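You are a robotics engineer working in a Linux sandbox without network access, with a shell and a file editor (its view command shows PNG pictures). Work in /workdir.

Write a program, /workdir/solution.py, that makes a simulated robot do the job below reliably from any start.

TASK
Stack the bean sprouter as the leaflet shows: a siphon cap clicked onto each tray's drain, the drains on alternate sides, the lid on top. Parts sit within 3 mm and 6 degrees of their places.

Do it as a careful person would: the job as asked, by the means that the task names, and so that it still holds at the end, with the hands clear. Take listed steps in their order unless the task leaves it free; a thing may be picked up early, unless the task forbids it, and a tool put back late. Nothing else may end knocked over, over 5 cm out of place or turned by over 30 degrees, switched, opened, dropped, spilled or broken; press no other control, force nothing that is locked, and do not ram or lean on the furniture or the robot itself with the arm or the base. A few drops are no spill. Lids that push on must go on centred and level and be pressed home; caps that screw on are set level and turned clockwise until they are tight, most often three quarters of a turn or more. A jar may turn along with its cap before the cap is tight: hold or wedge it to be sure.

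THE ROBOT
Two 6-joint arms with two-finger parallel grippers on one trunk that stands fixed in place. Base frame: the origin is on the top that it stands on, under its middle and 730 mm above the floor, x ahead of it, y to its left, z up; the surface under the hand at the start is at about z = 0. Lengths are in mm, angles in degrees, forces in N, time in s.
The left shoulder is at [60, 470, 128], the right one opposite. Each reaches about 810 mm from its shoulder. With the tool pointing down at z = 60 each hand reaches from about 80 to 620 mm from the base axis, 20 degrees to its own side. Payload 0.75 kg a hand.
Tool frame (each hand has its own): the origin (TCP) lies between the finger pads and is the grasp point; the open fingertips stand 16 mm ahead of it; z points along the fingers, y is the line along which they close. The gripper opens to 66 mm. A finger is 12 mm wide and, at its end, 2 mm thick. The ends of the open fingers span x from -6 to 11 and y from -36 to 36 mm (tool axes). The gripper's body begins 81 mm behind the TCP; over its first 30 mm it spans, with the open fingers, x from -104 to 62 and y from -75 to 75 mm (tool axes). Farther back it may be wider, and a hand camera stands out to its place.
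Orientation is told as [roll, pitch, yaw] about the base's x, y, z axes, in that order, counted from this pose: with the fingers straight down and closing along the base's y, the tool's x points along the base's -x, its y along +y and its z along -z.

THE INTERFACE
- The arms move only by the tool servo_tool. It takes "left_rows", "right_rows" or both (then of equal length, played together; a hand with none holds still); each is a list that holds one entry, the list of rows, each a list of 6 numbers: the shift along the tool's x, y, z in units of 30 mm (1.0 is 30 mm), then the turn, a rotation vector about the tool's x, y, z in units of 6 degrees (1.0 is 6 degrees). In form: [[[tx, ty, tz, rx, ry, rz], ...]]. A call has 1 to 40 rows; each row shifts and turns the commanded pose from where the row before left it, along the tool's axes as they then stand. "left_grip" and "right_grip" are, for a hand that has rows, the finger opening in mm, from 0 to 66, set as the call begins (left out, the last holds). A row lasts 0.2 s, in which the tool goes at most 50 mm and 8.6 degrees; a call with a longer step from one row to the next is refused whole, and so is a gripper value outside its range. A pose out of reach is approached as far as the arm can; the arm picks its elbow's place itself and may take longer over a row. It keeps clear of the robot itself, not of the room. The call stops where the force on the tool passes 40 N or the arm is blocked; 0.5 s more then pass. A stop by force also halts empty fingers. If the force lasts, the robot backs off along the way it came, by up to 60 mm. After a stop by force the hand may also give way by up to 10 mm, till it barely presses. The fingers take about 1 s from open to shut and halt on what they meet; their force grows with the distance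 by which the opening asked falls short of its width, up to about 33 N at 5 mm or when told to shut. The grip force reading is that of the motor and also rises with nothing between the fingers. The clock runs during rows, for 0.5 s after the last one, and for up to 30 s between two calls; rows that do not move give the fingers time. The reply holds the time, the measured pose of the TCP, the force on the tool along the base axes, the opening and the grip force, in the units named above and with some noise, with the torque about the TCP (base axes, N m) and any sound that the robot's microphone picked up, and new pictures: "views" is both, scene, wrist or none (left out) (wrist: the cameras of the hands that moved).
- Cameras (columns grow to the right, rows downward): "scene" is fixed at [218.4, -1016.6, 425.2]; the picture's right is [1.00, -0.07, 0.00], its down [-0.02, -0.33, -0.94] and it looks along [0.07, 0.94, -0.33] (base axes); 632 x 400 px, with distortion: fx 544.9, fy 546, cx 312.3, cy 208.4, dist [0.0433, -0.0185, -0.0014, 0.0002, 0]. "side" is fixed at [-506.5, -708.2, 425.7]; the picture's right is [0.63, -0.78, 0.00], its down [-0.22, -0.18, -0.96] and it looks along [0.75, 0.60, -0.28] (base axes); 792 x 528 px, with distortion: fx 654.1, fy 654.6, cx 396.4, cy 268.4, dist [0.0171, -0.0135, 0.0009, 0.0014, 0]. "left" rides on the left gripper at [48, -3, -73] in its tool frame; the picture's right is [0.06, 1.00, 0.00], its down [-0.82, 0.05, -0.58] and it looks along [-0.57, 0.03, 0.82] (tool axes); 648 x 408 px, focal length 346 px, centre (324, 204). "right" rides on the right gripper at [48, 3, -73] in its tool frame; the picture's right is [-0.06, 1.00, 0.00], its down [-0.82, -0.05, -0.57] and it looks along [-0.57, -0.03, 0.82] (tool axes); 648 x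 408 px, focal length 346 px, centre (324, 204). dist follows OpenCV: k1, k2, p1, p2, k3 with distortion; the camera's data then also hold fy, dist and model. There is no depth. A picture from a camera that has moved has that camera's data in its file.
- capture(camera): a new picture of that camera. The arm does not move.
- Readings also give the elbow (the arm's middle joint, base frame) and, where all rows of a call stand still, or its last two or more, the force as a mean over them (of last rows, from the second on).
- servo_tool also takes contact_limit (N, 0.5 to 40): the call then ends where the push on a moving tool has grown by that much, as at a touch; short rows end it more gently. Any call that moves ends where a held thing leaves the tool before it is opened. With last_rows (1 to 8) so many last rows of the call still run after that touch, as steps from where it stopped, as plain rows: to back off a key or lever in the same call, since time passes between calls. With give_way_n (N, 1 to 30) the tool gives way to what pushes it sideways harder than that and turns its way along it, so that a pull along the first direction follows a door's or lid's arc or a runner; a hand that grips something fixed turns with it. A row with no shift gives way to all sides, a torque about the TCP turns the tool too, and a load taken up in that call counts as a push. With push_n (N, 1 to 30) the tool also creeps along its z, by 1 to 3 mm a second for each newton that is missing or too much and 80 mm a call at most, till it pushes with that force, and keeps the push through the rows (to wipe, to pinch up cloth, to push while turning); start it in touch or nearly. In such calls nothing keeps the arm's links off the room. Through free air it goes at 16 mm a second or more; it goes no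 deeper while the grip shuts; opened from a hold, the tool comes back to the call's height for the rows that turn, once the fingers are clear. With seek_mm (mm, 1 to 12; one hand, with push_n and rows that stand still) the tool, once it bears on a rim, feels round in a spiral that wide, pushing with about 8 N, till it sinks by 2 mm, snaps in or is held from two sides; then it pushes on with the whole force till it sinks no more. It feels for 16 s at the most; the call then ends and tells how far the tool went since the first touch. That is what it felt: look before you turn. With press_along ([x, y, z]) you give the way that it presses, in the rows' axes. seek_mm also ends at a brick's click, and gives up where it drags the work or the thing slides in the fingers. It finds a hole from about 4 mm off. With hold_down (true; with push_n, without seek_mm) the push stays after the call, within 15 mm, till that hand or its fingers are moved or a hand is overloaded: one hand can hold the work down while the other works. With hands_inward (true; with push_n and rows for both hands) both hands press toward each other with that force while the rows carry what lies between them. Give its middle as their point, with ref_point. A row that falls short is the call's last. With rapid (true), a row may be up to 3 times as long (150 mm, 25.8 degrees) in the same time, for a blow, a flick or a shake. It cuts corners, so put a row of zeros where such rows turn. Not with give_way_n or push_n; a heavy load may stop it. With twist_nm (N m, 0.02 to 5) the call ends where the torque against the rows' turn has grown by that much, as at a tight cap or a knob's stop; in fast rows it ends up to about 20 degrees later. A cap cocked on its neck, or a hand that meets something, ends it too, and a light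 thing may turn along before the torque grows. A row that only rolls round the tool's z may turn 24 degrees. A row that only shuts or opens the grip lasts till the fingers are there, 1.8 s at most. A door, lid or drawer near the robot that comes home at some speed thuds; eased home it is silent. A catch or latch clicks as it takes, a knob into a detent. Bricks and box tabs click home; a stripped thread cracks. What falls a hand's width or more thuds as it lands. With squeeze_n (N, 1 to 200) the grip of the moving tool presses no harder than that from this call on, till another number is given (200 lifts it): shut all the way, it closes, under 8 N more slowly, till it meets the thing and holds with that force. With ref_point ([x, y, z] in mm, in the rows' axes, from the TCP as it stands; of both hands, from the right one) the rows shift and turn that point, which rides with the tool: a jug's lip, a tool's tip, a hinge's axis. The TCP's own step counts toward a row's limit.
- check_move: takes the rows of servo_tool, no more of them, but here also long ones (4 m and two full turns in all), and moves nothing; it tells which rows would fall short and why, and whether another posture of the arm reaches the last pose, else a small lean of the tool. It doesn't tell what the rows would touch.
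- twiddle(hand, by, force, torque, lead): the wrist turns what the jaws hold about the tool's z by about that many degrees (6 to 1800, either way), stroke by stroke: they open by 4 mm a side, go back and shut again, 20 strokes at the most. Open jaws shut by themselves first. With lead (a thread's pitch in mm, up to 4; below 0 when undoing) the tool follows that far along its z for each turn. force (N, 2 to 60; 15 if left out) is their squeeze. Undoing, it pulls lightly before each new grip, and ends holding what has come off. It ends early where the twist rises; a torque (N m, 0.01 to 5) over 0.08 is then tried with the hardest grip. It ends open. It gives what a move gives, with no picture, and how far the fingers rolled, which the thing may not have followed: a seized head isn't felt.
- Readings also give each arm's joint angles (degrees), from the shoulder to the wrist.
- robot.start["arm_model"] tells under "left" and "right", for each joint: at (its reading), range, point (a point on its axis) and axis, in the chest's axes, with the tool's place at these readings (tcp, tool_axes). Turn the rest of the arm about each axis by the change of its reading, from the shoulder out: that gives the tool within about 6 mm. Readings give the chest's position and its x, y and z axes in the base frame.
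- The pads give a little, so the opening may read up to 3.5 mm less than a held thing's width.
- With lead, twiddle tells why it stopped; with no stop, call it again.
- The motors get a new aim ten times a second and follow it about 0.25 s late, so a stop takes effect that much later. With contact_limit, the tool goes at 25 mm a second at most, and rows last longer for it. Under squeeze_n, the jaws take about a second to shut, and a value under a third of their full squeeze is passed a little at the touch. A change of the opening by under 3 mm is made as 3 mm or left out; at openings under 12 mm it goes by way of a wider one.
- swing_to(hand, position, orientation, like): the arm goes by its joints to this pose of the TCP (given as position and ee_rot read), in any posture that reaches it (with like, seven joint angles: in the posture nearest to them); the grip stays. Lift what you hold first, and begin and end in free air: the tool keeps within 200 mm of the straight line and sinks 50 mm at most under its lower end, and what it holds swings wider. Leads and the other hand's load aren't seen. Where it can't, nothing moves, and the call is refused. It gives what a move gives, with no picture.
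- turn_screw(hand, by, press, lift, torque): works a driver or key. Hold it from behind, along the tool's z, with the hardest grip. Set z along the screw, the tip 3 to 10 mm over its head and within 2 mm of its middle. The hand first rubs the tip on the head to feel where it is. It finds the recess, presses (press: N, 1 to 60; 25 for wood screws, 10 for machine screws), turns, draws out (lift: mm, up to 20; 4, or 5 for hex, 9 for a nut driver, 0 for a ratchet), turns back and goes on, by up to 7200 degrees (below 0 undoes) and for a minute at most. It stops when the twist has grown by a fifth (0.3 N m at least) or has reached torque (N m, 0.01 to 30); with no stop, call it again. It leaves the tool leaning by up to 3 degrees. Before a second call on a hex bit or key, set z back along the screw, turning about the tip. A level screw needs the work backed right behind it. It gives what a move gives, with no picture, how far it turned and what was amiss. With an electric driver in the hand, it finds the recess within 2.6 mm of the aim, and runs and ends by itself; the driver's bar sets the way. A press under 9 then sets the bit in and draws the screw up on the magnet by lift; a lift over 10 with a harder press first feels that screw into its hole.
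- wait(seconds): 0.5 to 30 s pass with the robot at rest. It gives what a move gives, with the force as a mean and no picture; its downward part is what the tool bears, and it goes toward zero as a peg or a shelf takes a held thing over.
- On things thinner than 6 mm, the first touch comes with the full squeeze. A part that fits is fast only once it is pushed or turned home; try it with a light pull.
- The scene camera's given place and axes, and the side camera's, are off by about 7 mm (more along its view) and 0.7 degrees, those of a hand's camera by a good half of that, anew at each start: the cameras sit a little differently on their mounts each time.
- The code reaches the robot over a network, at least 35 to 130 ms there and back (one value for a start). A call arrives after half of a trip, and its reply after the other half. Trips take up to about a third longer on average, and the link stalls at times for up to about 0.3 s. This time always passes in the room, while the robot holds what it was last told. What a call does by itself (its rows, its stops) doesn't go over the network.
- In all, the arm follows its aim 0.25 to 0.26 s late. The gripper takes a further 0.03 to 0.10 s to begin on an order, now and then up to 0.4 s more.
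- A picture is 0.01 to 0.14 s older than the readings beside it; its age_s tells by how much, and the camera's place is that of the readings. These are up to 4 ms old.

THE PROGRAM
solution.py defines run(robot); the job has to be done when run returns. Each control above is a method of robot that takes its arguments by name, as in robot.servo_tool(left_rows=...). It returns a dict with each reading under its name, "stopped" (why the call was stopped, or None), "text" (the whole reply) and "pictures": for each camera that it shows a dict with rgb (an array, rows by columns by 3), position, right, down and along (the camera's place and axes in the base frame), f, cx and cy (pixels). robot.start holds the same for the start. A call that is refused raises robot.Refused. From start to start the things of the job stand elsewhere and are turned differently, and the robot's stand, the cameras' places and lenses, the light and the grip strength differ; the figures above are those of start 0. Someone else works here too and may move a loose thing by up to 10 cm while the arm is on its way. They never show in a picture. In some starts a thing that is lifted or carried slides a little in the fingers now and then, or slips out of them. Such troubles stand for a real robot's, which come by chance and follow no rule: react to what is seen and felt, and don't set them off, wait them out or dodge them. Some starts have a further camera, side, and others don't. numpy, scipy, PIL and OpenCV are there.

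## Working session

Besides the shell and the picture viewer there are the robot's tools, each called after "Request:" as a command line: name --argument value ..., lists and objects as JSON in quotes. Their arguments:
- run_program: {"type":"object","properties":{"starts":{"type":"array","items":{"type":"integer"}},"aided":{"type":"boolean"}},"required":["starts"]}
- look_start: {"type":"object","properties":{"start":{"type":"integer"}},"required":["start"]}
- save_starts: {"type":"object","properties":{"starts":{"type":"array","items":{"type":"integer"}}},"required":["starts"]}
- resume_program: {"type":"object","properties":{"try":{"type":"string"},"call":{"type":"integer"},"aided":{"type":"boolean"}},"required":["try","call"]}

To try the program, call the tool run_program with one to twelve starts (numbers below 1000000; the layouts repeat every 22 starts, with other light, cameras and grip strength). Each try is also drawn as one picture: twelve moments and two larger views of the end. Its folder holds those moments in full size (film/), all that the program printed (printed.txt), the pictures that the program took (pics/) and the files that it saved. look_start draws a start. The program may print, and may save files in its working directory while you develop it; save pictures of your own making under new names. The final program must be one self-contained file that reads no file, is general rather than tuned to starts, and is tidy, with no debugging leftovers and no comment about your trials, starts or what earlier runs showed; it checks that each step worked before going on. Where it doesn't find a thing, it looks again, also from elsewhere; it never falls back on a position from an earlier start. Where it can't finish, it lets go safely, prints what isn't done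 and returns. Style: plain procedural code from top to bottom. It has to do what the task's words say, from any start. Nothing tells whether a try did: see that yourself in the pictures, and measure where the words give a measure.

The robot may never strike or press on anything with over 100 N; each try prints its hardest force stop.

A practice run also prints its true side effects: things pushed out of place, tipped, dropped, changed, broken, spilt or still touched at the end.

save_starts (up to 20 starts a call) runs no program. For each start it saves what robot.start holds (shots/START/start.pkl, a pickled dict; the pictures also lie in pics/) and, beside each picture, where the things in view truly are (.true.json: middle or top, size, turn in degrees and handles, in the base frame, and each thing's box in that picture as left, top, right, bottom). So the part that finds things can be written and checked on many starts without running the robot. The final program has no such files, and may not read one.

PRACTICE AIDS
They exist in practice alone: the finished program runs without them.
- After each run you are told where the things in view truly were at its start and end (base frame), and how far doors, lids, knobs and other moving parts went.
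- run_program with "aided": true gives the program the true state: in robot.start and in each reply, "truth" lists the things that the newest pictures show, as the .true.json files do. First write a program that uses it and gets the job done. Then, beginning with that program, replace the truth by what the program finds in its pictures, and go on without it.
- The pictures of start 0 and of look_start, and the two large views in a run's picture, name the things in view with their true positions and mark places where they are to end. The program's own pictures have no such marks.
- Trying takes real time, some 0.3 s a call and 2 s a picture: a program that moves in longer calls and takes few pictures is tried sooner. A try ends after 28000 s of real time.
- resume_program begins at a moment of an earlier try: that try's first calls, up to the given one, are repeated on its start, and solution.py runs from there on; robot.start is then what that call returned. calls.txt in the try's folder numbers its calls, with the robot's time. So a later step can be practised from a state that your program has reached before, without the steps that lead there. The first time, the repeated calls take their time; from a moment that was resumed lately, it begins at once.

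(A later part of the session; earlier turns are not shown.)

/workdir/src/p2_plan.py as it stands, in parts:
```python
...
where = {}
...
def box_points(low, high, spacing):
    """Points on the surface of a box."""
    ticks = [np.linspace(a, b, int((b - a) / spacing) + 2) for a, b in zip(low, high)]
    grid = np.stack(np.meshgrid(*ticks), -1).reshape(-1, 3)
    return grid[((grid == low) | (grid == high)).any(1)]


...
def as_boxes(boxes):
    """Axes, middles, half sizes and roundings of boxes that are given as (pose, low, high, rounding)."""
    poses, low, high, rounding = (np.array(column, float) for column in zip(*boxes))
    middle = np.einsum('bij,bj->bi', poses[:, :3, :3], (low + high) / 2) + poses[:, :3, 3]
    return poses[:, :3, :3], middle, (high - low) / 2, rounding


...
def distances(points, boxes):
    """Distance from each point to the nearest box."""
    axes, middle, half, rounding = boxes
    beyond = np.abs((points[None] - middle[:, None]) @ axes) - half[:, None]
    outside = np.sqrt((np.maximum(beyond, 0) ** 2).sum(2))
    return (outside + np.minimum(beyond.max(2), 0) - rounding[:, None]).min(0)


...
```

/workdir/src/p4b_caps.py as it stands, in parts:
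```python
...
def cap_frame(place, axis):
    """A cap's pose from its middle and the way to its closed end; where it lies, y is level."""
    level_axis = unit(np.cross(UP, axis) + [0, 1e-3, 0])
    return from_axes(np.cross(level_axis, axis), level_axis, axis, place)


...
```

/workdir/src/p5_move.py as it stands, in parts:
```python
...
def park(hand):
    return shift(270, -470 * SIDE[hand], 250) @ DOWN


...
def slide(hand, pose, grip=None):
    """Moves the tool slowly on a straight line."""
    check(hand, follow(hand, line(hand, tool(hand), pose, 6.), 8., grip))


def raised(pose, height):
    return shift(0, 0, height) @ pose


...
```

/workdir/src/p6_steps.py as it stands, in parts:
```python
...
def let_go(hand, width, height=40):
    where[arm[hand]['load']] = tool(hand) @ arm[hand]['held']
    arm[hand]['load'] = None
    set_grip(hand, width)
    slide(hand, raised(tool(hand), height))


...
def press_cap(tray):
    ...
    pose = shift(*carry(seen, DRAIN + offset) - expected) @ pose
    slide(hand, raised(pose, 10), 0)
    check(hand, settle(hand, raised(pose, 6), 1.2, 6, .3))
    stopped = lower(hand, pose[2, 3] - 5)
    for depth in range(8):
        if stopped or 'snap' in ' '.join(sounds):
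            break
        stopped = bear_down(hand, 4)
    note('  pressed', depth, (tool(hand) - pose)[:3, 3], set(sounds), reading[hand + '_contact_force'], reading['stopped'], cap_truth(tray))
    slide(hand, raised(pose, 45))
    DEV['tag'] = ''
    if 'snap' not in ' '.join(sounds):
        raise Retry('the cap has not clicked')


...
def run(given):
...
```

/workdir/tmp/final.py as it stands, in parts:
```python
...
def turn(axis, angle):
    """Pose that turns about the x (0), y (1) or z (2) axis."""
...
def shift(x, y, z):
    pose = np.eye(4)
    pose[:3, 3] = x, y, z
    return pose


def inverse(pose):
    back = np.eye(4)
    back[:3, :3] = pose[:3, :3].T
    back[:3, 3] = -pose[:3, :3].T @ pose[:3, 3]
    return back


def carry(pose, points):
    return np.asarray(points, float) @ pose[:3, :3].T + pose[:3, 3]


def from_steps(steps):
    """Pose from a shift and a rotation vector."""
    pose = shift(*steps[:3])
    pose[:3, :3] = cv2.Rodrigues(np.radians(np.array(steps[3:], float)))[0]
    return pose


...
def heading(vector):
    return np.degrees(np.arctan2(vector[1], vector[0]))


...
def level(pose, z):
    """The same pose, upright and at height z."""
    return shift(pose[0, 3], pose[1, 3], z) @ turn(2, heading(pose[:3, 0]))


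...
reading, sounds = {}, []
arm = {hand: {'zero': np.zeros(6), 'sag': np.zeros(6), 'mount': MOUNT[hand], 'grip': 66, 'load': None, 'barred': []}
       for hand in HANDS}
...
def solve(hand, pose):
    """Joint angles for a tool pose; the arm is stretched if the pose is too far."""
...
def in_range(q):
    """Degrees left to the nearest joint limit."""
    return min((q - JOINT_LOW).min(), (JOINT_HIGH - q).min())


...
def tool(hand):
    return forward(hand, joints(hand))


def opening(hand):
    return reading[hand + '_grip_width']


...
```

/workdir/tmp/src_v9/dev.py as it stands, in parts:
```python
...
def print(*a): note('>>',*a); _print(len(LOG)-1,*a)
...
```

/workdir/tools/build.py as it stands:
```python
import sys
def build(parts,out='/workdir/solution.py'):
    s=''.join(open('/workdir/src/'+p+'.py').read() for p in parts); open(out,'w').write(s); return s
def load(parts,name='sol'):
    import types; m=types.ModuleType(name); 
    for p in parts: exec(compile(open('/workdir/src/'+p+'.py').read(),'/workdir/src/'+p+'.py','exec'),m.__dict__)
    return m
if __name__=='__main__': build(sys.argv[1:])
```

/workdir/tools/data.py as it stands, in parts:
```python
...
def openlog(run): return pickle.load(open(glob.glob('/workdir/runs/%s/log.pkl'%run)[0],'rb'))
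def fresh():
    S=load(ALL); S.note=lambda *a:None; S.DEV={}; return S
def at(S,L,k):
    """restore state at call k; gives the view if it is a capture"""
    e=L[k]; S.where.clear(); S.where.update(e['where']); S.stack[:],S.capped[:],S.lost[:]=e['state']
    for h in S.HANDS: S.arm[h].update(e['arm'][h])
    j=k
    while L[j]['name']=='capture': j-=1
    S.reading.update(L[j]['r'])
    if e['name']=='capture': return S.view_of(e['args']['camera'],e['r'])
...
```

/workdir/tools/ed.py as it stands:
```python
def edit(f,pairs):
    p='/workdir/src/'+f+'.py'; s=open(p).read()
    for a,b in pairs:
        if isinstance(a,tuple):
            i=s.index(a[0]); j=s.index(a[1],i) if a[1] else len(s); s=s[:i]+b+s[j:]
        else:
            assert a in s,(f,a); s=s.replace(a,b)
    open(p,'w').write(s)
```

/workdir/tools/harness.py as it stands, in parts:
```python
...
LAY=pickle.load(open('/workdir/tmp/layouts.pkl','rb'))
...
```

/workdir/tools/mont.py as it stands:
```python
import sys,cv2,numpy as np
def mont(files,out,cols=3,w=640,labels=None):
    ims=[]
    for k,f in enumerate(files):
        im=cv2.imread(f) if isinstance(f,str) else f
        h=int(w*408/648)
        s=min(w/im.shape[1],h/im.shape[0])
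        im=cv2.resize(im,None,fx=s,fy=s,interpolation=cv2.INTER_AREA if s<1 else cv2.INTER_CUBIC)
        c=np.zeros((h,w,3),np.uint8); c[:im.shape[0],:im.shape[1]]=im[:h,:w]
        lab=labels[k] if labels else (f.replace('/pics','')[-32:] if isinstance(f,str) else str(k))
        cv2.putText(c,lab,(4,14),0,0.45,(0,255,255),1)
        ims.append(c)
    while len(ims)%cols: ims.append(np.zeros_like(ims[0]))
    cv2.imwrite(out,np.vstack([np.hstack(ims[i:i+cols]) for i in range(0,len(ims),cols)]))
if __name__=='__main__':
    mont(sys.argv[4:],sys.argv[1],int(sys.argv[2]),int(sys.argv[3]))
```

Request:
run_program --starts '[158,159,160,161,162,163,164,165,166,167,168,169]' --aided false

```text
start 158: the program ran to its end; ended at 965 s after 451 calls; force stops 0; side effects: none; picture: runs/043_start158/film.png
truly, at the start (base frame, mm): sprouter drip dish middle [250.0, 29.0, 23.0], turned -26.0 degrees; green sprouting tray middle [194.0, 204.0, 23.0], turned 7.0 degrees; yellow sprouting tray middle [267.0, 413.0, 23.0], turned 31.0 degrees; orange sprouting tray middle [231.0, -148.0, 23.0], turned 88.0 degrees; vented sprouter lid middle [382.0, -410.0, 15.0], turned 125.0 degrees; siphon cap middle [332.0, -126.0, 9.0], turned 145.0 degrees; siphon cap middle [148.0, -150.0, 9.0], turned -126.0 degrees; siphon cap middle [135.0, -87.0, 9.0], turned 15.0 degrees; peg rack middle [278.0, -278.0, 9.0], turned -90.0 degrees; leaflet middle [533.0, 106.0, 133.0], turned -79.0 degrees
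truly, at the end (base frame, mm): sprouter drip dish middle [251.0, 29.0, 23.0], turned -27.0 degrees; green sprouting tray middle [251.0, 29.0, 62.0], turned -27.0 degrees; yellow sprouting tray middle [253.0, 30.0, 102.0], turned 153.0 degrees; orange sprouting tray middle [252.0, 30.0, 142.0], turned -27.0 degrees; vented sprouter lid middle [253.0, 30.0, 174.0], turned 153.0 degrees; siphon cap middle [212.0, 50.0, 100.0], turned 98.0 degrees; siphon cap middle [292.0, 10.0, 140.0], turned -150.0 degrees; siphon cap middle [292.0, 9.0, 60.0], turned 11.0 degrees; peg rack middle [278.0, -278.0, 9.0], turned -90.0 degrees; red plug middle [245.0, -670.0, 8.0], turned -90.0 degrees; red plug middle [245.0, -750.0, 8.0], turned -90.0 degrees; red lead middle [124.0, -710.0, 3.0]
The sprouter is stacked.

start 159: the program ran to its end; ended at 914 s after 427 calls; force stops 0; side effects: none; picture: runs/043_start159/film.png
truly, at the start (base frame, mm): sprouter drip dish middle [230.0, -20.0, 23.0], turned -95.0 degrees; green sprouting tray middle [211.0, 204.0, 23.0], turned 178.0 degrees; yellow sprouting tray middle [293.0, 388.0, 23.0], turned 157.0 degrees; orange sprouting tray middle [175.0, -225.0, 23.0], turned 174.0 degrees; vented sprouter lid middle [269.0, -434.0, 15.0], turned -174.0 degrees; siphon cap middle [401.0, -344.0, 9.0], turned -38.0 degrees; siphon cap middle [247.0, -526.0, 9.0], turned 110.0 degrees; siphon cap middle [178.0, -336.0, 9.0], turned -23.0 degrees; leaflet middle [534.0, -25.0, 133.0], turned -108.0 degrees; peg rack middle [314.0, -334.0, 9.0], turned -90.0 degrees
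truly, at the end (base frame, mm): sprouter drip dish middle [234.0, -20.0, 23.0], turned -95.0 degrees; green sprouting tray middle [234.0, -20.0, 62.0], turned -95.0 degrees; yellow sprouting tray middle [234.0, -20.0, 102.0], turned 85.0 degrees; orange sprouting tray middle [234.0, -19.0, 142.0], turned -95.0 degrees; vented sprouter lid middle [234.0, -20.0, 174.0], turned -95.0 degrees; siphon cap middle [230.0, -64.0, 140.0], turned -87.0 degrees; siphon cap middle [230.0, -64.0, 60.0], turned -20.0 degrees; siphon cap middle [238.0, 24.0, 100.0], turned -152.0 degrees; peg rack middle [313.0, -334.0, 9.0], turned -91.0 degrees; red plug middle [245.0, -720.0, 8.0], turned -90.0 degrees; red lead middle [124.0, -760.0, 3.0]; red plug middle [245.0, -800.0, 8.0], turned -90.0 degrees
The sprouter is stacked.

start 160: the program ran to its end; ended at 850 s after 416 calls; force stops 0; side effects: none; picture: runs/043_start160/film.png
truly, at the start (base frame, mm): sprouter drip dish middle [200.0, -8.0, 23.0], turned -12.0 degrees; green sprouting tray middle [288.0, 158.0, 23.0], turned 170.0 degrees; yellow sprouting tray middle [236.0, 321.0, 23.0], turned 4.0 degrees; orange sprouting tray middle [224.0, -182.0, 23.0], turned 0.0 degrees; vented sprouter lid middle [277.0, -458.0, 15.0], turned -32.0 degrees; siphon cap middle [331.0, -43.0, 9.0], turned -82.0 degrees; siphon cap middle [137.0, -306.0, 9.0], turned -30.0 degrees; siphon cap middle [382.0, -243.0, 9.0], turned 15.0 degrees; peg rack middle [278.0, -278.0, 9.0], turned -90.0 degrees; red plug middle [245.0, -670.0, 8.0], turned -90.0 degrees
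truly, at the end (base frame, mm): sprouter drip dish middle [199.0, -9.0, 23.0], turned -10.0 degrees; green sprouting tray middle [200.0, -8.0, 62.0], turned -10.0 degrees; yellow sprouting tray middle [200.0, -8.0, 102.0], turned 170.0 degrees; orange sprouting tray middle [199.0, -9.0, 142.0], turned -10.0 degrees; vented sprouter lid middle [199.0, -9.0, 174.0], turned -10.0 degrees; siphon cap middle [156.0, -1.0, 100.0], turned 78.0 degrees; siphon cap middle [244.0, -16.0, 140.0], turned 2.0 degrees; siphon cap middle [244.0, -16.0, 60.0], turned -93.0 degrees; peg rack middle [278.0, -278.0, 9.0], turned -90.0 degrees; red plug middle [245.0, -670.0, 8.0], turned -90.0 degrees; red plug middle [245.0, -750.0, 8.0], turned -90.0 degrees; red lead middle [124.0, -710.0, 3.0]
The sprouter is stacked.

start 161: the program ran to its end; ended at 1010 s after 454 calls; force stops 0; side effects: none; picture: runs/043_start161/film.png
truly, at the start (base frame, mm): sprouter drip dish middle [293.0, -3.0, 23.0], turned -92.0 degrees; green sprouting tray middle [225.0, 171.0, 23.0], turned 0.0 degrees; yellow sprouting tray middle [240.0, 325.0, 23.0], turned -180.0 degrees; orange sprouting tray middle [281.0, -165.0, 23.0], turned 1.0 degrees; vented sprouter lid middle [429.0, -440.0, 15.0], turned -173.0 degrees; siphon cap middle [141.0, -92.0, 9.0], turned 49.0 degrees; siphon cap middle [164.0, -7.0, 9.0], turned -59.0 degrees; siphon cap middle [366.0, -309.0, 9.0], turned 171.0 degrees; leaflet middle [506.0, 38.0, 133.0], turned -81.0 degrees; peg rack middle [278.0, -278.0, 9.0], turned -90.0 degrees
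truly, at the end (base frame, mm): sprouter drip dish middle [294.0, -3.0, 23.0], turned -91.0 degrees; green sprouting tray middle [294.0, -2.0, 62.0], turned -91.0 degrees; yellow sprouting tray middle [295.0, -2.0, 102.0], turned 89.0 degrees; orange sprouting tray middle [294.0, -2.0, 142.0], turned -91.0 degrees; vented sprouter lid middle [294.0, -2.0, 174.0], turned -91.0 degrees; siphon cap middle [293.0, -47.0, 60.0], turned -34.0 degrees; siphon cap middle [293.0, -47.0, 140.0], turned 164.0 degrees; siphon cap middle [296.0, 43.0, 100.0], turned 11.0 degrees; red plug middle [245.0, -670.0, 8.0], turned -90.0 degrees; peg rack middle [278.0, -278.0, 9.0], turned -90.0 degrees; red plug middle [245.0, -750.0, 8.0], turned -90.0 degrees; red lead middle [124.0, -710.0, 3.0]
The sprouter is stacked.

start 162: the program ran to its end; ended at 918 s after 425 calls; force stops 0; side effects: none; picture: runs/043_start162/film.png
truly, at the start (base frame, mm): sprouter drip dish middle [294.0, -15.0, 23.0], turned -91.0 degrees; green sprouting tray middle [110.0, 161.0, 23.0], turned -128.0 degrees; yellow sprouting tray middle [293.0, 415.0, 23.0], turned 166.0 degrees; orange sprouting tray middle [270.0, -168.0, 23.0], turned 1.0 degrees; vented sprouter lid middle [274.0, -459.0, 15.0], turned -127.0 degrees; siphon cap middle [172.0, -44.0, 9.0], turned -96.0 degrees; siphon cap middle [413.0, -317.0, 9.0], turned -7.0 degrees; siphon cap middle [142.0, -243.0, 9.0], turned 9.0 degrees; leaflet middle [543.0, 54.0, 133.0], turned -104.0 degrees; peg rack middle [219.0, -282.0, 9.0], turned -106.0 degrees
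truly, at the end (base frame, mm): sprouter drip dish middle [294.0, -15.0, 23.0], turned -91.0 degrees; green sprouting tray middle [293.0, -15.0, 62.0], turned -91.0 degrees; yellow sprouting tray middle [294.0, -15.0, 102.0], turned 89.0 degrees; orange sprouting tray middle [293.0, -14.0, 142.0], turned -91.0 degrees; vented sprouter lid middle [293.0, -14.0, 174.0], turned -91.0 degrees; siphon cap middle [294.0, 30.0, 100.0], turned 72.0 degrees; siphon cap middle [293.0, -60.0, 60.0], turned -93.0 degrees; siphon cap middle [292.0, -59.0, 140.0], turned 164.0 degrees; peg rack middle [220.0, -282.0, 9.0], turned -106.0 degrees; red plug middle [245.0, -670.0, 8.0], turned -90.0 degrees; red plug middle [245.0, -750.0, 8.0], turned -90.0 degrees; red lead middle [124.0, -710.0, 3.0]
The sprouter is stacked.

start 163: the program ran to its end; ended at 1030 s after 481 calls; force stops 0; side effects: none; picture: runs/043_start163/film.png
truly, at the start (base frame, mm): sprouter drip dish middle [267.0, -24.0, 23.0], turned 7.0 degrees; green sprouting tray middle [327.0, 175.0, 23.0], turned 108.0 degrees; yellow sprouting tray middle [253.0, 388.0, 23.0], turned -28.0 degrees; orange sprouting tray middle [259.0, -180.0, 23.0], turned -1.0 degrees; vented sprouter lid middle [297.0, -446.0, 15.0], turned 119.0 degrees; siphon cap middle [179.0, -373.0, 9.0], turned -170.0 degrees; siphon cap middle [384.0, -218.0, 9.0], turned -85.0 degrees; siphon cap middle [400.0, -281.0, 9.0], turned 115.0 degrees; leaflet middle [547.0, -21.0, 133.0], turned -97.0 degrees; peg rack middle [278.0, -278.0, 9.0], turned -90.0 degrees
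truly, at the end (base frame, mm): sprouter drip dish middle [267.0, -24.0, 23.0], turned 8.0 degrees; green sprouting tray middle [267.0, -25.0, 62.0], turned -172.0 degrees; yellow sprouting tray middle [268.0, -25.0, 102.0], turned 8.0 degrees; orange sprouting tray middle [268.0, -25.0, 142.0], turned -172.0 degrees; vented sprouter lid middle [268.0, -25.0, 174.0], turned -172.0 degrees; siphon cap middle [223.0, -32.0, 140.0], turned -129.0 degrees; siphon cap middle [312.0, -19.0, 100.0], turned -170.0 degrees; siphon cap middle [222.0, -31.0, 60.0], turned 130.0 degrees; peg rack middle [278.0, -278.0, 9.0], turned -90.0 degrees; red plug middle [245.0, -670.0, 8.0], turned -90.0 degrees; red plug middle [245.0, -750.0, 8.0], turned -90.0 degrees; red lead middle [124.0, -710.0, 3.0]
Trying again: cap0 is not where it was.
The sprouter is stacked.

start 164: the program ran to its end; ended at 988 s after 437 calls; force stops 0; side effects: none; picture: runs/043_start164/film.png
truly, at the start (base frame, mm): sprouter drip dish middle [206.0, 13.0, 23.0], turned -119.0 degrees; green sprouting tray middle [212.0, 215.0, 23.0], turned -66.0 degrees; yellow sprouting tray middle [380.0, 437.0, 23.0], turned 82.0 degrees; orange sprouting tray middle [244.0, -170.0, 23.0], turned 90.0 degrees; vented sprouter lid middle [393.0, -419.0, 15.0], turned -101.0 degrees; siphon cap middle [345.0, -234.0, 9.0], turned 27.0 degrees; siphon cap middle [353.0, -125.0, 9.0], turned 134.0 degrees; siphon cap middle [165.0, -346.0, 9.0], turned 99.0 degrees; leaflet middle [502.0, -27.0, 133.0], turned -92.0 degrees; peg rack middle [278.0, -278.0, 9.0], turned -90.0 degrees
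truly, at the end (base frame, mm): sprouter drip dish middle [206.0, 13.0, 23.0], turned -119.0 degrees; green sprouting tray middle [206.0, 13.0, 62.0], turned -119.0 degrees; yellow sprouting tray middle [207.0, 12.0, 102.0], turned 61.0 degrees; orange sprouting tray middle [206.0, 14.0, 142.0], turned -120.0 degrees; vented sprouter lid middle [207.0, 14.0, 174.0], turned -119.0 degrees; siphon cap middle [184.0, -26.0, 60.0], turned -45.0 degrees; siphon cap middle [229.0, 52.0, 100.0], turned -43.0 degrees; red plug middle [245.0, -670.0, 8.0], turned -90.0 degrees; peg rack middle [278.0, -278.0, 9.0], turned -90.0 degrees; red plug middle [245.0, -750.0, 8.0], turned -90.0 degrees; red lead middle [124.0, -710.0, 3.0]
The sprouter is stacked.

start 165: the program ran to its end; ended at 1191 s after 527 calls; force stops 0; side effects: none; picture: runs/043_start165/film.png
truly, at the start (base frame, mm): sprouter drip dish middle [194.0, 38.0, 23.0], turned 70.0 degrees; green sprouting tray middle [280.0, 318.0, 23.0], turned -108.0 degrees; yellow sprouting tray middle [464.0, 320.0, 23.0], turned 115.0 degrees; orange sprouting tray middle [314.0, -144.0, 23.0], turned 1.0 degrees; vented sprouter lid middle [362.0, -424.0, 15.0], turned -61.0 degrees; siphon cap middle [162.0, -163.0, 9.0], turned -114.0 degrees; siphon cap middle [334.0, -44.0, 9.0], turned -72.0 degrees; siphon cap middle [274.0, -269.0, 9.0], turned 37.0 degrees; leaflet middle [541.0, -55.0, 133.0], turned -100.0 degrees; peg rack middle [177.0, -288.0, 9.0], turned -56.0 degrees
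truly, at the end (base frame, mm): sprouter drip dish middle [194.0, 37.0, 23.0], turned 69.0 degrees; green sprouting tray middle [195.0, 35.0, 62.0], turned -111.0 degrees; yellow sprouting tray middle [195.0, 36.0, 102.0], turned 70.0 degrees; orange sprouting tray middle [195.0, 36.0, 142.0], turned -110.0 degrees; vented sprouter lid middle [195.0, 36.0, 174.0], turned 70.0 degrees; siphon cap middle [211.0, 78.0, 100.0], turned 43.0 degrees; siphon cap middle [179.0, -7.0, 60.0], turned -32.0 degrees; siphon cap middle [180.0, -6.0, 140.0], turned 112.0 degrees; red plug middle [245.0, -670.0, 8.0], turned -90.0 degrees; peg rack middle [177.0, -288.0, 9.0], turned -56.0 degrees; red plug middle [245.0, -750.0, 8.0], turned -90.0 degrees; red lead middle [124.0, -710.0, 3.0]
Trying again: yellow is not where it was.
Trying again: the left arm was stopped: stopped in row 10 (left hand): the held thing left the tool; the commanded pose is now the measured one.
Trying again: the right arm was stopped: a pose was out of reach.
The sprouter is stacked.

start 166: the program ran to its end; ended at 885 s after 423 calls; force stops 0; side effects: none; picture: runs/043_start166/film.png
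truly, at the start (base frame, mm): sprouter drip dish middle [187.0, -32.0, 23.0], turned -79.0 degrees; green sprouting tray middle [279.0, 133.0, 23.0], turned 7.0 degrees; yellow sprouting tray middle [273.0, 352.0, 23.0], turned 46.0 degrees; orange sprouting tray middle [288.0, -220.0, 23.0], turned -12.0 degrees; vented sprouter lid middle [269.0, -488.0, 15.0], turned -70.0 degrees; siphon cap middle [173.0, -152.0, 9.0], turned -62.0 degrees; siphon cap middle [176.0, -264.0, 9.0], turned 69.0 degrees; siphon cap middle [136.0, -208.0, 9.0], turned -109.0 degrees; leaflet middle [526.0, 38.0, 133.0], turned -82.0 degrees; peg rack middle [278.0, -328.0, 9.0], turned -90.0 degrees
truly, at the end (base frame, mm): sprouter drip dish middle [186.0, -33.0, 23.0], turned -79.0 degrees; green sprouting tray middle [187.0, -32.0, 62.0], turned -79.0 degrees; yellow sprouting tray middle [187.0, -32.0, 102.0], turned 101.0 degrees; orange sprouting tray middle [187.0, -33.0, 142.0], turned -79.0 degrees; vented sprouter lid middle [188.0, -33.0, 174.0], turned -79.0 degrees; siphon cap middle [196.0, -77.0, 140.0], turned -88.0 degrees; siphon cap middle [179.0, 12.0, 100.0], turned 89.0 degrees; peg rack middle [278.0, -328.0, 9.0], turned -90.0 degrees; red plug middle [245.0, -720.0, 8.0], turned -90.0 degrees; red lead middle [124.0, -760.0, 3.0]; red plug middle [245.0, -800.0, 8.0], turned -90.0 degrees
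The sprouter is stacked.

start 167: the program ran to its end; ended at 1008 s after 455 calls; force stops 0; side effects: none; picture: runs/043_start167/film.png
truly, at the start (base frame, mm): sprouter drip dish middle [283.0, -2.0, 23.0], turned -1.0 degrees; green sprouting tray middle [160.0, 188.0, 23.0], turned -102.0 degrees; yellow sprouting tray middle [317.0, 458.0, 23.0], turned 89.0 degrees; orange sprouting tray middle [274.0, -152.0, 23.0], turned -1.0 degrees; vented sprouter lid middle [427.0, -297.0, 15.0], turned -88.0 degrees; siphon cap middle [168.0, -134.0, 9.0], turned 99.0 degrees; siphon cap middle [167.0, -357.0, 9.0], turned -158.0 degrees; siphon cap middle [387.0, -6.0, 9.0], turned -172.0 degrees; leaflet middle [525.0, 107.0, 133.0], turned -87.0 degrees; peg rack middle [278.0, -278.0, 9.0], turned -90.0 degrees
truly, at the end (base frame, mm): sprouter drip dish middle [282.0, -3.0, 23.0], turned 0.0 degrees; green sprouting tray middle [283.0, -3.0, 62.0], turned 180.0 degrees; yellow sprouting tray middle [283.0, -4.0, 102.0], turned 0.0 degrees; orange sprouting tray middle [282.0, -4.0, 142.0], turned 180.0 degrees; vented sprouter lid middle [283.0, -3.0, 174.0], turned 0.0 degrees; siphon cap middle [328.0, -5.0, 100.0], turned -79.0 degrees; peg rack middle [278.0, -278.0, 9.0], turned -90.0 degrees; red plug middle [245.0, -670.0, 8.0], turned -90.0 degrees; red plug middle [245.0, -750.0, 8.0], turned -90.0 degrees; red lead middle [124.0, -710.0, 3.0]
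The sprouter is stacked.

start 168: the program ran to its end; ended at 904 s after 410 calls; force stops 0; side effects: none; picture: runs/043_start168/film.png
truly, at the start (base frame, mm): sprouter drip dish middle [135.0, 14.0, 23.0], turned -99.0 degrees; green sprouting tray middle [275.0, 195.0, 23.0], turned 13.0 degrees; yellow sprouting tray middle [327.0, 379.0, 23.0], turned -161.0 degrees; orange sprouting tray middle [302.0, -149.0, 23.0], turned -5.0 degrees; vented sprouter lid middle [390.0, -444.0, 15.0], turned -115.0 degrees; siphon cap middle [387.0, -317.0, 9.0], turned 146.0 degrees; siphon cap middle [137.0, -264.0, 9.0], turned -5.0 degrees; siphon cap middle [416.0, -264.0, 9.0], turned -49.0 degrees; leaflet middle [500.0, -20.0, 133.0], turned -90.0 degrees; peg rack middle [278.0, -278.0, 9.0], turned -90.0 degrees
truly, at the end (base frame, mm): sprouter drip dish middle [136.0, 14.0, 23.0], turned -98.0 degrees; green sprouting tray middle [136.0, 14.0, 62.0], turned -99.0 degrees; yellow sprouting tray middle [136.0, 14.0, 102.0], turned 81.0 degrees; orange sprouting tray middle [136.0, 14.0, 142.0], turned -99.0 degrees; vented sprouter lid middle [136.0, 14.0, 174.0], turned -99.0 degrees; siphon cap middle [143.0, 58.0, 100.0], turned 49.0 degrees; siphon cap middle [129.0, -30.0, 140.0], turned 117.0 degrees; peg rack middle [278.0, -278.0, 9.0], turned -90.0 degrees; red plug middle [245.0, -670.0, 8.0], turned -90.0 degrees; red plug middle [245.0, -750.0, 8.0], turned -90.0 degrees; red lead middle [124.0, -710.0, 3.0]
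Trying again: green is not where it was.
The sprouter is stacked.

start 169: the program ran to its end; ended at 998 s after 494 calls; force stops 0; side effects: none; picture: runs/043_start169/film.png
truly, at the start (base frame, mm): sprouter drip dish middle [258.0, 10.0, 23.0], turned -90.0 degrees; green sprouting tray middle [250.0, 192.0, 23.0], turned -24.0 degrees; yellow sprouting tray middle [317.0, 441.0, 23.0], turned 126.0 degrees; orange sprouting tray middle [266.0, -169.0, 23.0], turned 173.0 degrees; vented sprouter lid middle [370.0, -419.0, 15.0], turned 123.0 degrees; siphon cap middle [170.0, -306.0, 19.0], turned -118.0 degrees; siphon cap middle [151.0, 14.0, 9.0], turned -48.0 degrees; siphon cap middle [378.0, -155.0, 9.0], turned 49.0 degrees; leaflet middle [537.0, -13.0, 133.0], turned -98.0 degrees; peg rack middle [156.0, -292.0, 9.0], turned -100.0 degrees
truly, at the end (base frame, mm): sprouter drip dish middle [260.0, 9.0, 23.0], turned -90.0 degrees; green sprouting tray middle [259.0, 9.0, 62.0], turned -90.0 degrees; yellow sprouting tray middle [259.0, 9.0, 102.0], turned 90.0 degrees; orange sprouting tray middle [259.0, 9.0, 142.0], turned -90.0 degrees; vented sprouter lid middle [259.0, 9.0, 174.0], turned 90.0 degrees; siphon cap middle [259.0, -36.0, 140.0], turned 36.0 degrees; siphon cap middle [259.0, -36.0, 60.0], turned -20.0 degrees; red plug middle [245.0, -670.0, 8.0], turned -90.0 degrees; peg rack middle [156.0, -292.0, 9.0], turned -100.0 degrees; red plug middle [245.0, -750.0, 8.0], turned -90.0 degrees; red lead middle [124.0, -710.0, 3.0]
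The sprouter is stacked.
```

```bash
cd /workdir; cp solution.py tmp/final_043.py; ls runs/043_start167 runs/043_start167/film; ls runs/043_start167/pics | wc -l; ls runs/043_start167/pics | tail -8; grep -n -i 'snap' runs/043_start167/calls.txt | head; sed -n 200,204p runs/043_start167/calls.txt
```

```text
runs/043_start167:
calls.txt
film
film.png
pics
printed.txt
solution.py

runs/043_start167/film:
00_0s.png
01_33s.png
02_73s.png
03_100s.png
04_168s.png
05_219s.png
06_324s.png
07_409s.png
08_568s.png
09_709s.png
10_937s.png
11_1008s.png
184
473_left.json
473_left.png
475_left.json
475_left.png
498_left.json
498_left.png
502_left.json
502_left.png
200 441.8 s servo_tool
201 442.0 s capture
202 450.7 s servo_tool
203 456.7 s servo_tool
204 456.9 s capture
```

View /workdir/runs/043_start167/film.png

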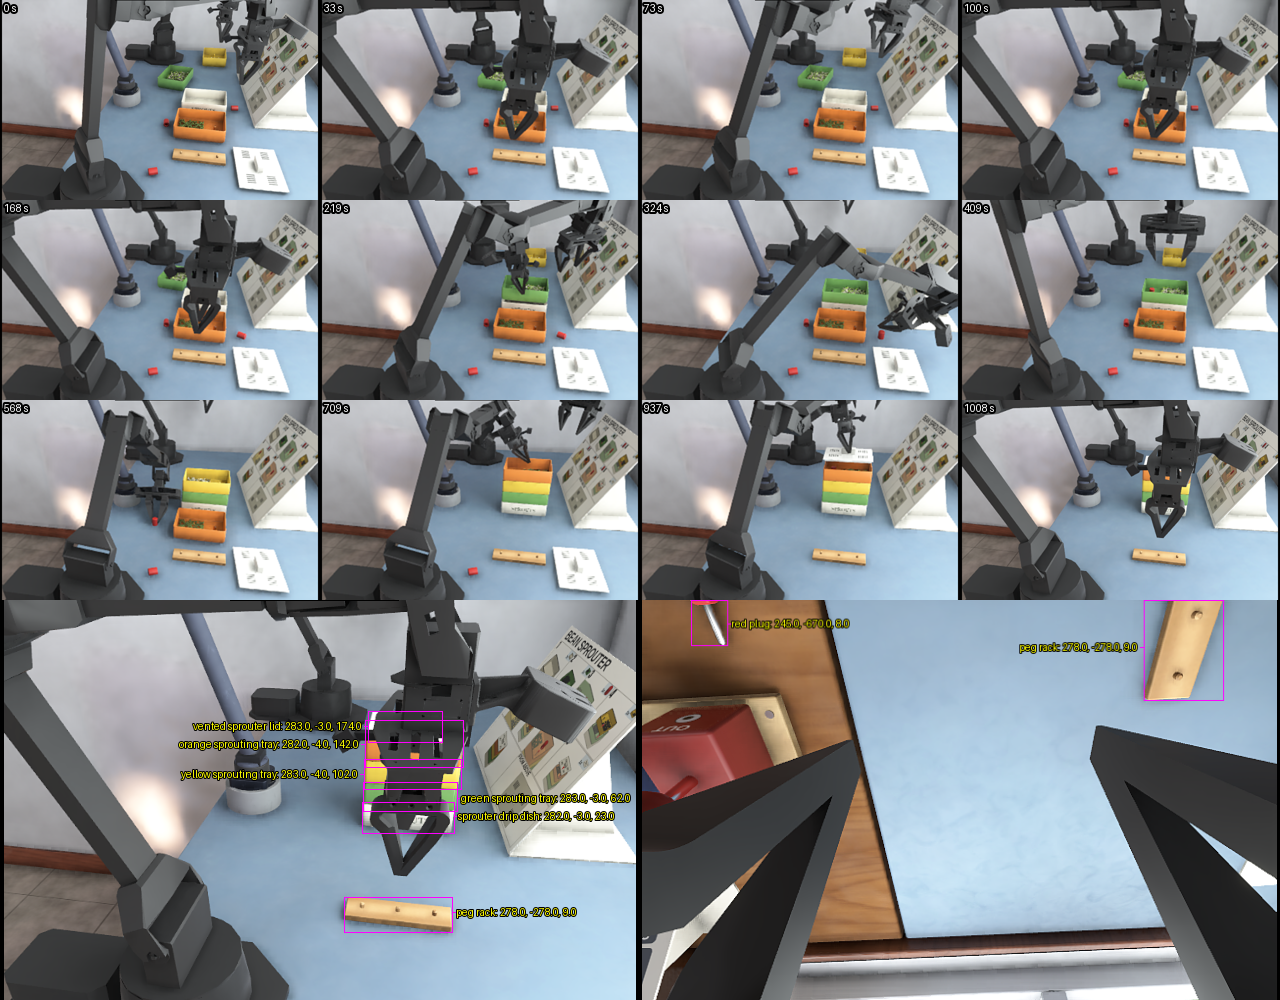

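```bash
cd /workdir; export OMP_NUM_THREADS=1; grep -h 'out of reach' runs/03*/notes.txt runs/04*/notes.txt | cut -c1-100; python3 - <<'E'
import sys; sys.path.insert(0,'tools')
from data import *
S=fresh(); L=openlog('041_start142')
print([l for l in L[458]['r']['text'].split('\n') if 'reach' in l]); 
at(S,L,457)
c=L[457]['arm']['right']['command']
rows=np.array(L[458]['args']['right_rows'][0])*[30,30,30,6,6,6]
for i,r in enumerate(rows):
    c=c@S.from_steps(r); q=S.solve('right',c); print(i+1,c[:3,3].round(),q.round(1))
print(L[458]['r']['right_position'],L[458]['r']['right_joint angles'], L[0]['r']['arm_model']['right'] if 0 else '')
print([j['range'] for j in L[0]['r']['arm_model']['right']['joints']] if 'joints' in L[0]['r']['arm_model']['right'] else L[0]['r']['arm_model']['right'])
E
```

```text
871 >> Trying again: the right arm was stopped: a pose was out of reach.
458 >> Trying again: the right arm was stopped: a pose was out of reach.
['right hand out of reach, approached as far as the arm can: row 1 (row 1: the arm is stretched; short by 10.0 mm and 1.0 degrees)']
1 [212.  15. 260.] [ 73.2  43.8  14.7  -1.9 120.9  16.2]
2 [217.  12. 262.] [ 72.6  43.2  15.5  -1.9 120.7  15.8]
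3 [223.   8. 264.] [ 71.8  42.4  16.6  -1.9 120.4  15.6]
4 [231.   3. 267.] [ 70.8  41.4  17.9  -1.9 120.1  15.4]
5 [240.  -3. 270.] [ 69.6  40.2  19.6  -1.9 119.6  15.2]
6 [251. -12. 274.] [ 68.   38.6  21.8  -1.9 119.1  14.9]
7 [265. -23. 279.] [ 66.1  36.6  24.4  -2.  118.4  14.5]
8 [280. -38. 284.] [ 63.8  34.3  27.5  -2.  117.5  14. ]
9 [297. -56. 290.] [ 61.1  31.6  31.2  -2.4 116.5  13.5]
10 [314. -78. 296.] [ 58.   28.5  35.4  -2.4 115.4  12.9]
11 [ 331. -103.  301.] [ 54.6  25.1  40.   -2.5 114.2  12.2]
12 [ 346. -132.  306.] [ 50.8  21.3  45.1  -2.5 112.8  11.4]
13 [ 358. -165.  310.] [ 46.8  17.3  50.5  -2.6 111.4  10.6]
14 [ 367. -199.  313.] [ 42.6  13.1  56.3  -2.6 109.9   9.8]
15 [ 372. -235.  314.] [ 38.2   8.7  62.2  -2.7 108.3   8.9]
16 [ 373. -271.  313.] [ 33.8   4.3  68.2  -2.7 106.7   8. ]
17 [ 370. -306.  311.] [ 29.4  -0.   74.1  -2.8 105.1   7.2]
18 [ 363. -338.  307.] [ 25.1  -4.3  79.9  -2.8 103.6   6.3]
19 [ 354. -367.  301.] [ 21.1  -8.3  85.4  -2.9 102.1   5.5]
20 [ 342. -392.  295.] [ 17.4 -12.   90.4  -3.  100.8   4.8]
21 [ 330. -413.  288.] [ 14.  -15.4  95.   -3.   99.5   4.1]
22 [ 318. -430.  281.] [ 11.  -18.3  99.   -3.   98.5   3.5]
23 [ 308. -444.  274.] [  8.5 -20.8 102.4  -3.1  97.6   3. ]
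24 [ 298. -454.  268.] [  6.5 -22.9 105.2  -3.1  96.8   2.6]
25 [ 290. -462.  263.] [  4.8 -24.6 107.5  -3.1  96.2   2.2]
26 [ 284. -467.  259.] [  3.5 -25.9 109.3  -3.1  95.7   2. ]
27 [ 279. -472.  256.] [  2.4 -26.9 110.7  -3.1  95.4   1.8]
28 [ 275. -475.  253.] [  1.6 -27.7 111.8  -3.2  95.1   1.6]
29 [ 271. -478.  250.] [  0.8 -28.5 112.8  -3.2  94.8   1.5]
30 [ 271. -478.  250.] [  0.8 -28.5 112.8  -3.2  94.8   1.5]
[206.8, 17.9, 253.8] [73.9, 45.4, 0.0, 13.1, -2.0, 122.0, 16.1] 
{'at': [59.66, 10.03, 0.0, 67.01, 0.05, 103.66, 59.64], 'range': [[-175.0, 175.0], [-104.0, 70.0], [0.0, 0.0], [2.0, 178.0], [-175.0, 175.0], [-105.0, 126.0], [-175.0, 175.0]], 'point': [[60.0, -470.0, -48.0], [60.0, -470.0, 0.0], [60.0, -470.0, 0.0], [116.0, -374.3, 285.1], [214.5, -206.1, 329.9], [263.7, -122.0, 352.3], [263.0, -123.0, 247.6]], 'axis': [[0.0, 0.0, 1.0], [-0.863, 0.5051, 0.0], [0.0, 0.0, 0.0], [-0.863, 0.5051, 0.0], [0.4923, 0.8411, 0.2242], [-0.8632, 0.5049, 0.0009], [-0.007, -0.0102, -0.9999]], 'slides': [False, False, False, False, False, False, False], 'tcp': [262.4, -124.0, 152.6], 'tool_axes': [[-1.0, 0.0003, 0.0062], [0.0002, 0.9999, -0.0102], [-0.0062, -0.0102, -0.9999]]}
```

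```bash
cd /workdir; ls -t tools | head -60 | paste -sd' '; cat tools/harness.py
```

```text
final.py show_cap.py cap_cache.py ways.py ev_stack2.py ev_stack.py stack_cache.py rooms.py offs.py show_lid.py ev_lid.py lid_cache.py ev_show.py ev_fits.py sum.py data.py mk_press.py ev_mid.py ev_survey.py ev_survey_cache.py harness.py ev_cache.py ev_hover.py lint.py mk.sh ev_obs.py tune_obs.py ed.py ev_look.py ev_shear.py ev_press.py ov.py show.py fit_self.py calls.py ev_bare.py stiff.py ev_plan.py ev_caps.py ev_bore.py ev_cap.py capv.py jit2.py jit.py lay2.py edge_var.py glob_cal.py build.py cal_geo2.py overlay.py finger_fit.py fric.py cal_geo.py cal_fit.py v1.py cal_extract.py v0.py b2.py kin1.py kin0.py
import sys; sys.path.insert(0,'/workdir/tools')
from data import *
LAY=pickle.load(open('/workdir/tmp/layouts.pkl','rb'))
def put(S,h,pose):
    S.reading[h+'_position']=pose[:3,3]; S.reading[h+'_ee_rot']=S.Rotation.from_matrix((pose@S.inverse(S.DOWN))[:3,:3]).as_euler('xyz',degrees=True); S.reading[h+'_grip_width']=66.
def setup(S,st,n=0,caps=False,rng=None):
    """layout st with n trays stacked"""
    P=LAY[st]; S.where.clear(); S.stack[:]=['dish']; S.capped[:]=[]; S.lost[:]=[]
    for h in S.HANDS: put(S,h,S.park(h)); S.arm[h].update(load=None,grip=66)
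    for k,p in P.items():
        if k.startswith('cap'):
            if caps: S.where[k]=S.cap_frame(np.array(p['centre']),S.turn(2,rng.uniform(0,360))[:3,0])
        else: S.where[k]=p.copy()
    S.where['leaflet']=S.facing(S.where['leaflet'],S.turn(2,-90))
    for t in S.TRAYS[:n]:
        S.where[t]=S.seat(t,S.where[S.BELOW[t]])@S.turn(2,180); S.stack.append(t)
```

```bash
cd /workdir; export OMP_NUM_THREADS=1; python3 - <<'E'
import sys; sys.path.insert(0,'tools')
from ed import edit
edit('p6_steps',[("def let_go(hand, width, height=40):","def let_go(hand, width):"),("    slide(hand, raised(tool(hand), height))\n","    slide(hand, raised(tool(hand), 35))\n"),("opening(hand) + 18), 35)","opening(hand) + 18))")])
E
cat > tools/lay_stats.py <<'E'
import sys; sys.path.insert(0,'/workdir/tools')
from harness import *
S=fresh()
def foot(n):
    hx,hy={'rack':(70,20),'leaflet':(210,96.5)}.get(n,(75,55)); return S.box_points((-hx,-hy,5),(hx,hy,5.01),6),S.as_boxes([(np.eye(4),(-hx,-hy,0),(hx,hy,10),0)])
def gap(P,a,b): return S.distances(S.carry(S.inverse(P[b])@P[a],foot(a)[0]),foot(b)[1]).min()
if __name__=='__main__':
  for st,P in LAY.items():
    big=[n for n in P if not n.startswith('cap')]
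    g=min((gap(P,a,b),a,b) for a in big for b in big if a!=b)
    cg=[min((S.distances(S.carry(S.inverse(P[b]),[[*P[c]['centre'][:2],5]]),foot(b)[1])[0].round(),b) for b in big) for c in P if c.startswith('cap')]
    print(st,' '.join('%s %d,%d,%d'%(n[:2],*P[n][:2,3],S.heading(P[n][:3,0])%180) for n in sorted(big)),'| %.0f %s %s'%g,'|',' '.join('%d%s'%(x,b[0]) for x,b in cg))
E
python3 tools/lay_stats.py
```

```text
0 di 234,12,83 gr 270,222,108 le 525,-16,88 li 461,-394,54 or 323,-176,4 ra 278,-278,0 ye 278,425,146 | 20 leaflet orange | 80r 80r 65r
1 di 221,3,165 gr 277,182,150 le 539,-33,79 li 361,-450,19 or 153,-151,179 ra 219,-291,7 ye 364,403,149 | 40 orange dish | 11r 69l 38r
2 di 245,-49,42 gr 179,131,1 le 540,-81,94 li 337,-488,143 or 298,-230,178 ra 278,-328,0 ye 420,281,45 | 21 rack orange | 68r 18r 26r
3 di 296,5,109 gr 296,185,175 le 543,-4,86 li 364,-416,157 or 239,-182,1 ra 278,-278,0 ye 294,372,24 | 20 rack orange | 22r 53l 79r
4 di 250,29,154 gr 194,204,7 le 533,106,101 li 382,-409,125 or 231,-148,88 ra 278,-278,0 ye 267,413,31 | 22 orange dish | 45o 28o 43o
5 di 230,-21,85 gr 211,204,178 le 534,-26,72 li 269,-434,6 or 175,-225,174 ra 314,-334,0 ye 293,388,157 | 17 lid rack | 16r 34l 52l
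6 di 200,-8,168 gr 288,158,170 le 536,-6,96 li 277,-458,148 or 224,-182,0 ra 278,-278,0 ye 236,321,4 | 21 orange rack | 60d 70o 37r
7 di 293,-3,88 gr 225,171,0 le 506,38,99 li 429,-440,7 or 281,-165,1 ra 278,-278,0 ye 240,325,0 | 29 dish orange | 67o 74d 21r
8 di 294,-15,89 gr 110,161,52 le 543,54,76 li 274,-460,52 or 270,-168,1 ra 219,-282,164 ye 293,415,166 | 21 orange dish | 66d 117o 15r
9 di 267,-23,7 gr 327,175,108 le 547,-21,83 li 297,-446,119 or 259,-180,179 ra 278,-278,0 ye 253,388,152 | 22 orange rack | 48l 42l 52r
10 di 206,13,61 gr 212,215,114 le 502,-27,88 li 393,-419,80 or 244,-170,90 ra 278,-278,0 ye 379,437,82 | 13 orange rack | 24r 49l 64r
11 di 194,38,70 gr 280,318,72 le 541,-55,80 li 362,-424,119 or 314,-144,1 ra 177,-288,34 ye 464,321,115 | 27 orange leaflet | 77o 45o 29r
12 di 187,-32,101 gr 279,133,7 le 526,38,98 li 269,-488,110 or 288,-220,168 ra 278,-328,0 ye 273,352,46 | 19 orange rack | 40d 28o 76o
13 di 283,-2,179 gr 160,188,78 le 525,107,93 li 427,-297,92 or 274,-152,179 ra 278,-278,0 ye 317,458,89 | 23 rack lid | 31o 72r 29d
14 di 135,14,81 gr 275,195,13 le 500,-20,90 li 390,-444,65 or 302,-149,175 ra 278,-278,0 ye 327,379,19 | 22 orange leaflet | 39l 71r 34l
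15 di 258,10,90 gr 250,192,156 le 537,-12,82 li 370,-419,123 or 266,-169,173 ra 156,-292,170 ye 317,441,126 | 26 green dish | -5r 52d 34o
16 di 213,13,5 gr 240,199,35 le 546,42,106 li 267,-408,107 or 291,-153,17 ra 307,-269,1 ye 259,445,162 | 23 rack orange | 63r 53d 14r
17 di 265,11,70 gr 69,167,24 le 539,36,93 li 380,-428,121 or 291,-157,2 ra 274,-294,4 ye 308,383,126 | 24 dish orange | 29r 42r 46o
18 di 271,28,3 gr 162,196,155 le 553,12,88 li 335,-436,85 or 305,-146,5 ra 208,-281,9 ye 277,404,11 | 35 green dish | 49r 26r 68d
19 di 287,12,172 gr 160,155,177 le 519,57,92 li 311,-378,174 or 228,-142,175 ra 252,-268,7 ye 274,377,44 | 20 dish green | 32d 81l 10o
20 di 180,-5,176 gr 197,257,7 le 529,91,106 li 260,-451,83 or 278,-145,174 ra 278,-278,0 ye 384,436,112 | 20 orange dish | 80o 51r 18r
21 di 172,25,59 gr 288,254,19 le 551,12,86 li 256,-456,69 or 256,-153,170 ra 278,-278,0 ye 352,439,144 | 21 dish orange | 76r 50r 48o
```

```bash
cd /workdir; export OMP_NUM_THREADS=1; cat > tools/monte.py <<'E'
"""Runs the whole job on random layouts with an ideal arm and ideal sight: only the planning is tried."""
import sys,io,contextlib; sys.path.insert(0,'/workdir/tools')
from lay_stats import *
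RANGE={'leaflet':((500,555),(-85,110),(-108,-72)),'dish':((135,300),(-50,40),(0,360)),'rack':((150,320),(-335,-265),(-20,35)),
 'orange':((150,330),(-230,-140),(0,360)),'lid':((250,465),(-490,-295),(0,360)),'green':((65,330),(130,320),(0,360)),'yellow':((235,465),(280,460),(0,360))}
def layout(seed):
    rng=np.random.default_rng(seed)
    fixed=S.as_boxes([(np.eye(4),(0,0,0),(0,0,20),48)]+[(S.shift(60,y,0)@S.turn(2,a),(-108,-62,0),(108,62,88),0) for y in(-470,470) for a in (0,60,120)])
    while True:
        P={}
        for n,(x,y,a) in RANGE.items():
            for _ in range(200):
                P[n]=S.shift(rng.uniform(*x),rng.uniform(*y),0)@S.turn(2,rng.uniform(*a))
                if all(min(gap(P,n,b),gap(P,b,n))>18 for b in P if b!=n) and S.distances(S.carry(P[n],foot(n)[0]),fixed).min()>15: break
            else: break
        else: break
    caps=[]
    while len(caps)<3:
        c=np.array([rng.uniform(85,430),rng.uniform(-400,55),9.])
        if min(S.distances(S.carry(S.inverse(P[b]),[c]),foot(b)[1])[0] for b in P)>14 and S.distances(c[None],fixed)[0]>35 and all(np.linalg.norm(c-d[:3,3])>35 for d in caps):
            caps.append(S.cap_frame(c,S.turn(2,rng.uniform(0,360))[:3,0]))
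    P.update(zip(S.CAPS,caps)); return P
def simulate(P,verbose=False):
    M=fresh(); out=[]; M.note=lambda *a:(verbose and print(*a)); M.shear=lambda:''; M.cap_truth=lambda t:''; M.print=lambda *a:(out.append(' '.join(map(str,a))),verbose and print(*a))
    class R: start={}; Refused=KeyboardInterrupt
    def begin():
        for h in M.HANDS: put(M,h,M.park(h)); M.arm[h].update(bias=np.zeros(6),sense=np.zeros(6),command=M.park(h)); M.reading[h+'_contact_force']=0; M.reading['stopped']=None
    def send(h,poses,grip=None):
        w=M.opening(h); put(M,h,poses[-1]); M.arm[h]['command']=poses[-1]
        if grip is not None: M.arm[h]['grip']=w=min(grip,66)
        M.reading[h+'_grip_width']=M.arm[h]['size'] if w==0 and M.arm[h]['load'] else w
        if M.in_range(M.solve(h,poses[-1]))<-11: return 'a pose was out of reach'
    fit=lambda view,name,guess,*a,**k:{'pose':guess,'match':1,'whole':1}
    def bear(h,f): M.sounds.append('snap'); return send(h,[M.raised(M.tool(h),-1)])
    M.begin_arms=begin; M.send=send; M.lead=lambda h,q,s:np.zeros(6); M.look=lambda h:{'hand':h}; M.fit_box=M.fit_outline=fit; M.fit_part=lambda v,n,g:g
    M.holds=lambda h:True; M.sprout_side=lambda *a:1; M.cap_fits=lambda *a:[{'match':1}]; M.blend=lambda f,g,s:g; M.bore_vote=lambda f:1; M.see_held_cap=lambda h:None
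    M.cap_edge=lambda v:0; M.see_tray=lambda v,t:M.where[t]; M.cap_offset=lambda *a:np.zeros(3); M.bear_down=bear; M.stack_middle=lambda v,l:M.level(l,l[2,3])
    M.straighten=lambda h,g:g
    def survey(_): M.where.update({k:p.copy() for k,p in P.items()})
    M.survey=survey; M.run(R); return M,out
if __name__=='__main__':
    for seed in range(*map(int,sys.argv[1:3])):
        t=time.time()
        try: M,out=simulate(layout(seed))
        except Exception as e: out=['CRASH %r'%e]
        print(seed,'%.0fs'%(time.time()-t),' | '.join(o.replace('Trying again: ','')[:110] for o in out),flush=True)
E
timeout 500 python3 tools/monte.py 0 6
```

```text
0 98s The sprouter is stacked.
1 54s The sprouter is stacked.
2 74s The sprouter is stacked.
3 60s The sprouter is stacked.
4 35s The sprouter is stacked.
5 48s The sprouter is stacked.
```

```bash
cd /workdir; export OMP_NUM_THREADS=1; (python3 tools/monte.py 6 56 > tmp/m1.txt 2>&1 & python3 tools/monte.py 56 106 > tmp/m2.txt 2>&1; wait); cat tmp/m1.txt tmp/m2.txt | grep -vc 's The sprouter is stacked'
```

```text
Still running in the background as job /tmp/bash_jobs.1000/495ffeea0909 (pid 13299).
```

```bash
cd /workdir; wc -l tmp/m1.txt tmp/m2.txt; cat tmp/m1.txt tmp/m2.txt | grep -v 's The sprouter is stacked' | cut -c1-420
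```

```text
  26 tmp/m1.txt
  30 tmp/m2.txt
  56 total
60 87s the left hand has no free way. | the cap does not go over the drain. | the cap does not go over the drain. | the cap does not go over the drain. | the cap does not go over the drain. | the cap does not go over the drain. | the cap does not go over the drain. | the cap does not go over the drain. | the cap does not go over the drain. | Giving up: it went wrong 8 times. Not done: click a cap into the yellow tray
64 38s Giving up: no loose cap is within reach. Not done: click a cap into the orange tray; put the lid on; clear the
68 68s the cap does not go over the drain. | the cap does not go over the drain. | the cap does not go over the drain. | the cap does not go over the drain. | the cap does not go over the drain. | the cap does not go over the drain. | the cap does not go over the drain. | the cap does not go over the drain. | Giving up: it went wrong 8 times. Not done: click a cap into the yellow tray; stack the orange tray; click a 
73 111s Giving up: no loose cap is within reach. Not done: click a cap into the orange tray; put the lid on; clear the
75 104s the cap does not go over the drain. | the cap does not go over the drain. | the cap does not go over the drain. | the cap does not go over the drain. | the cap does not go over the drain. | the cap does not go over the drain. | the cap does not go over the drain. | the cap does not go over the drain. | Giving up: it went wrong 8 times. Not done: click a cap into the yellow tray; stack the orange tray; click a
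```

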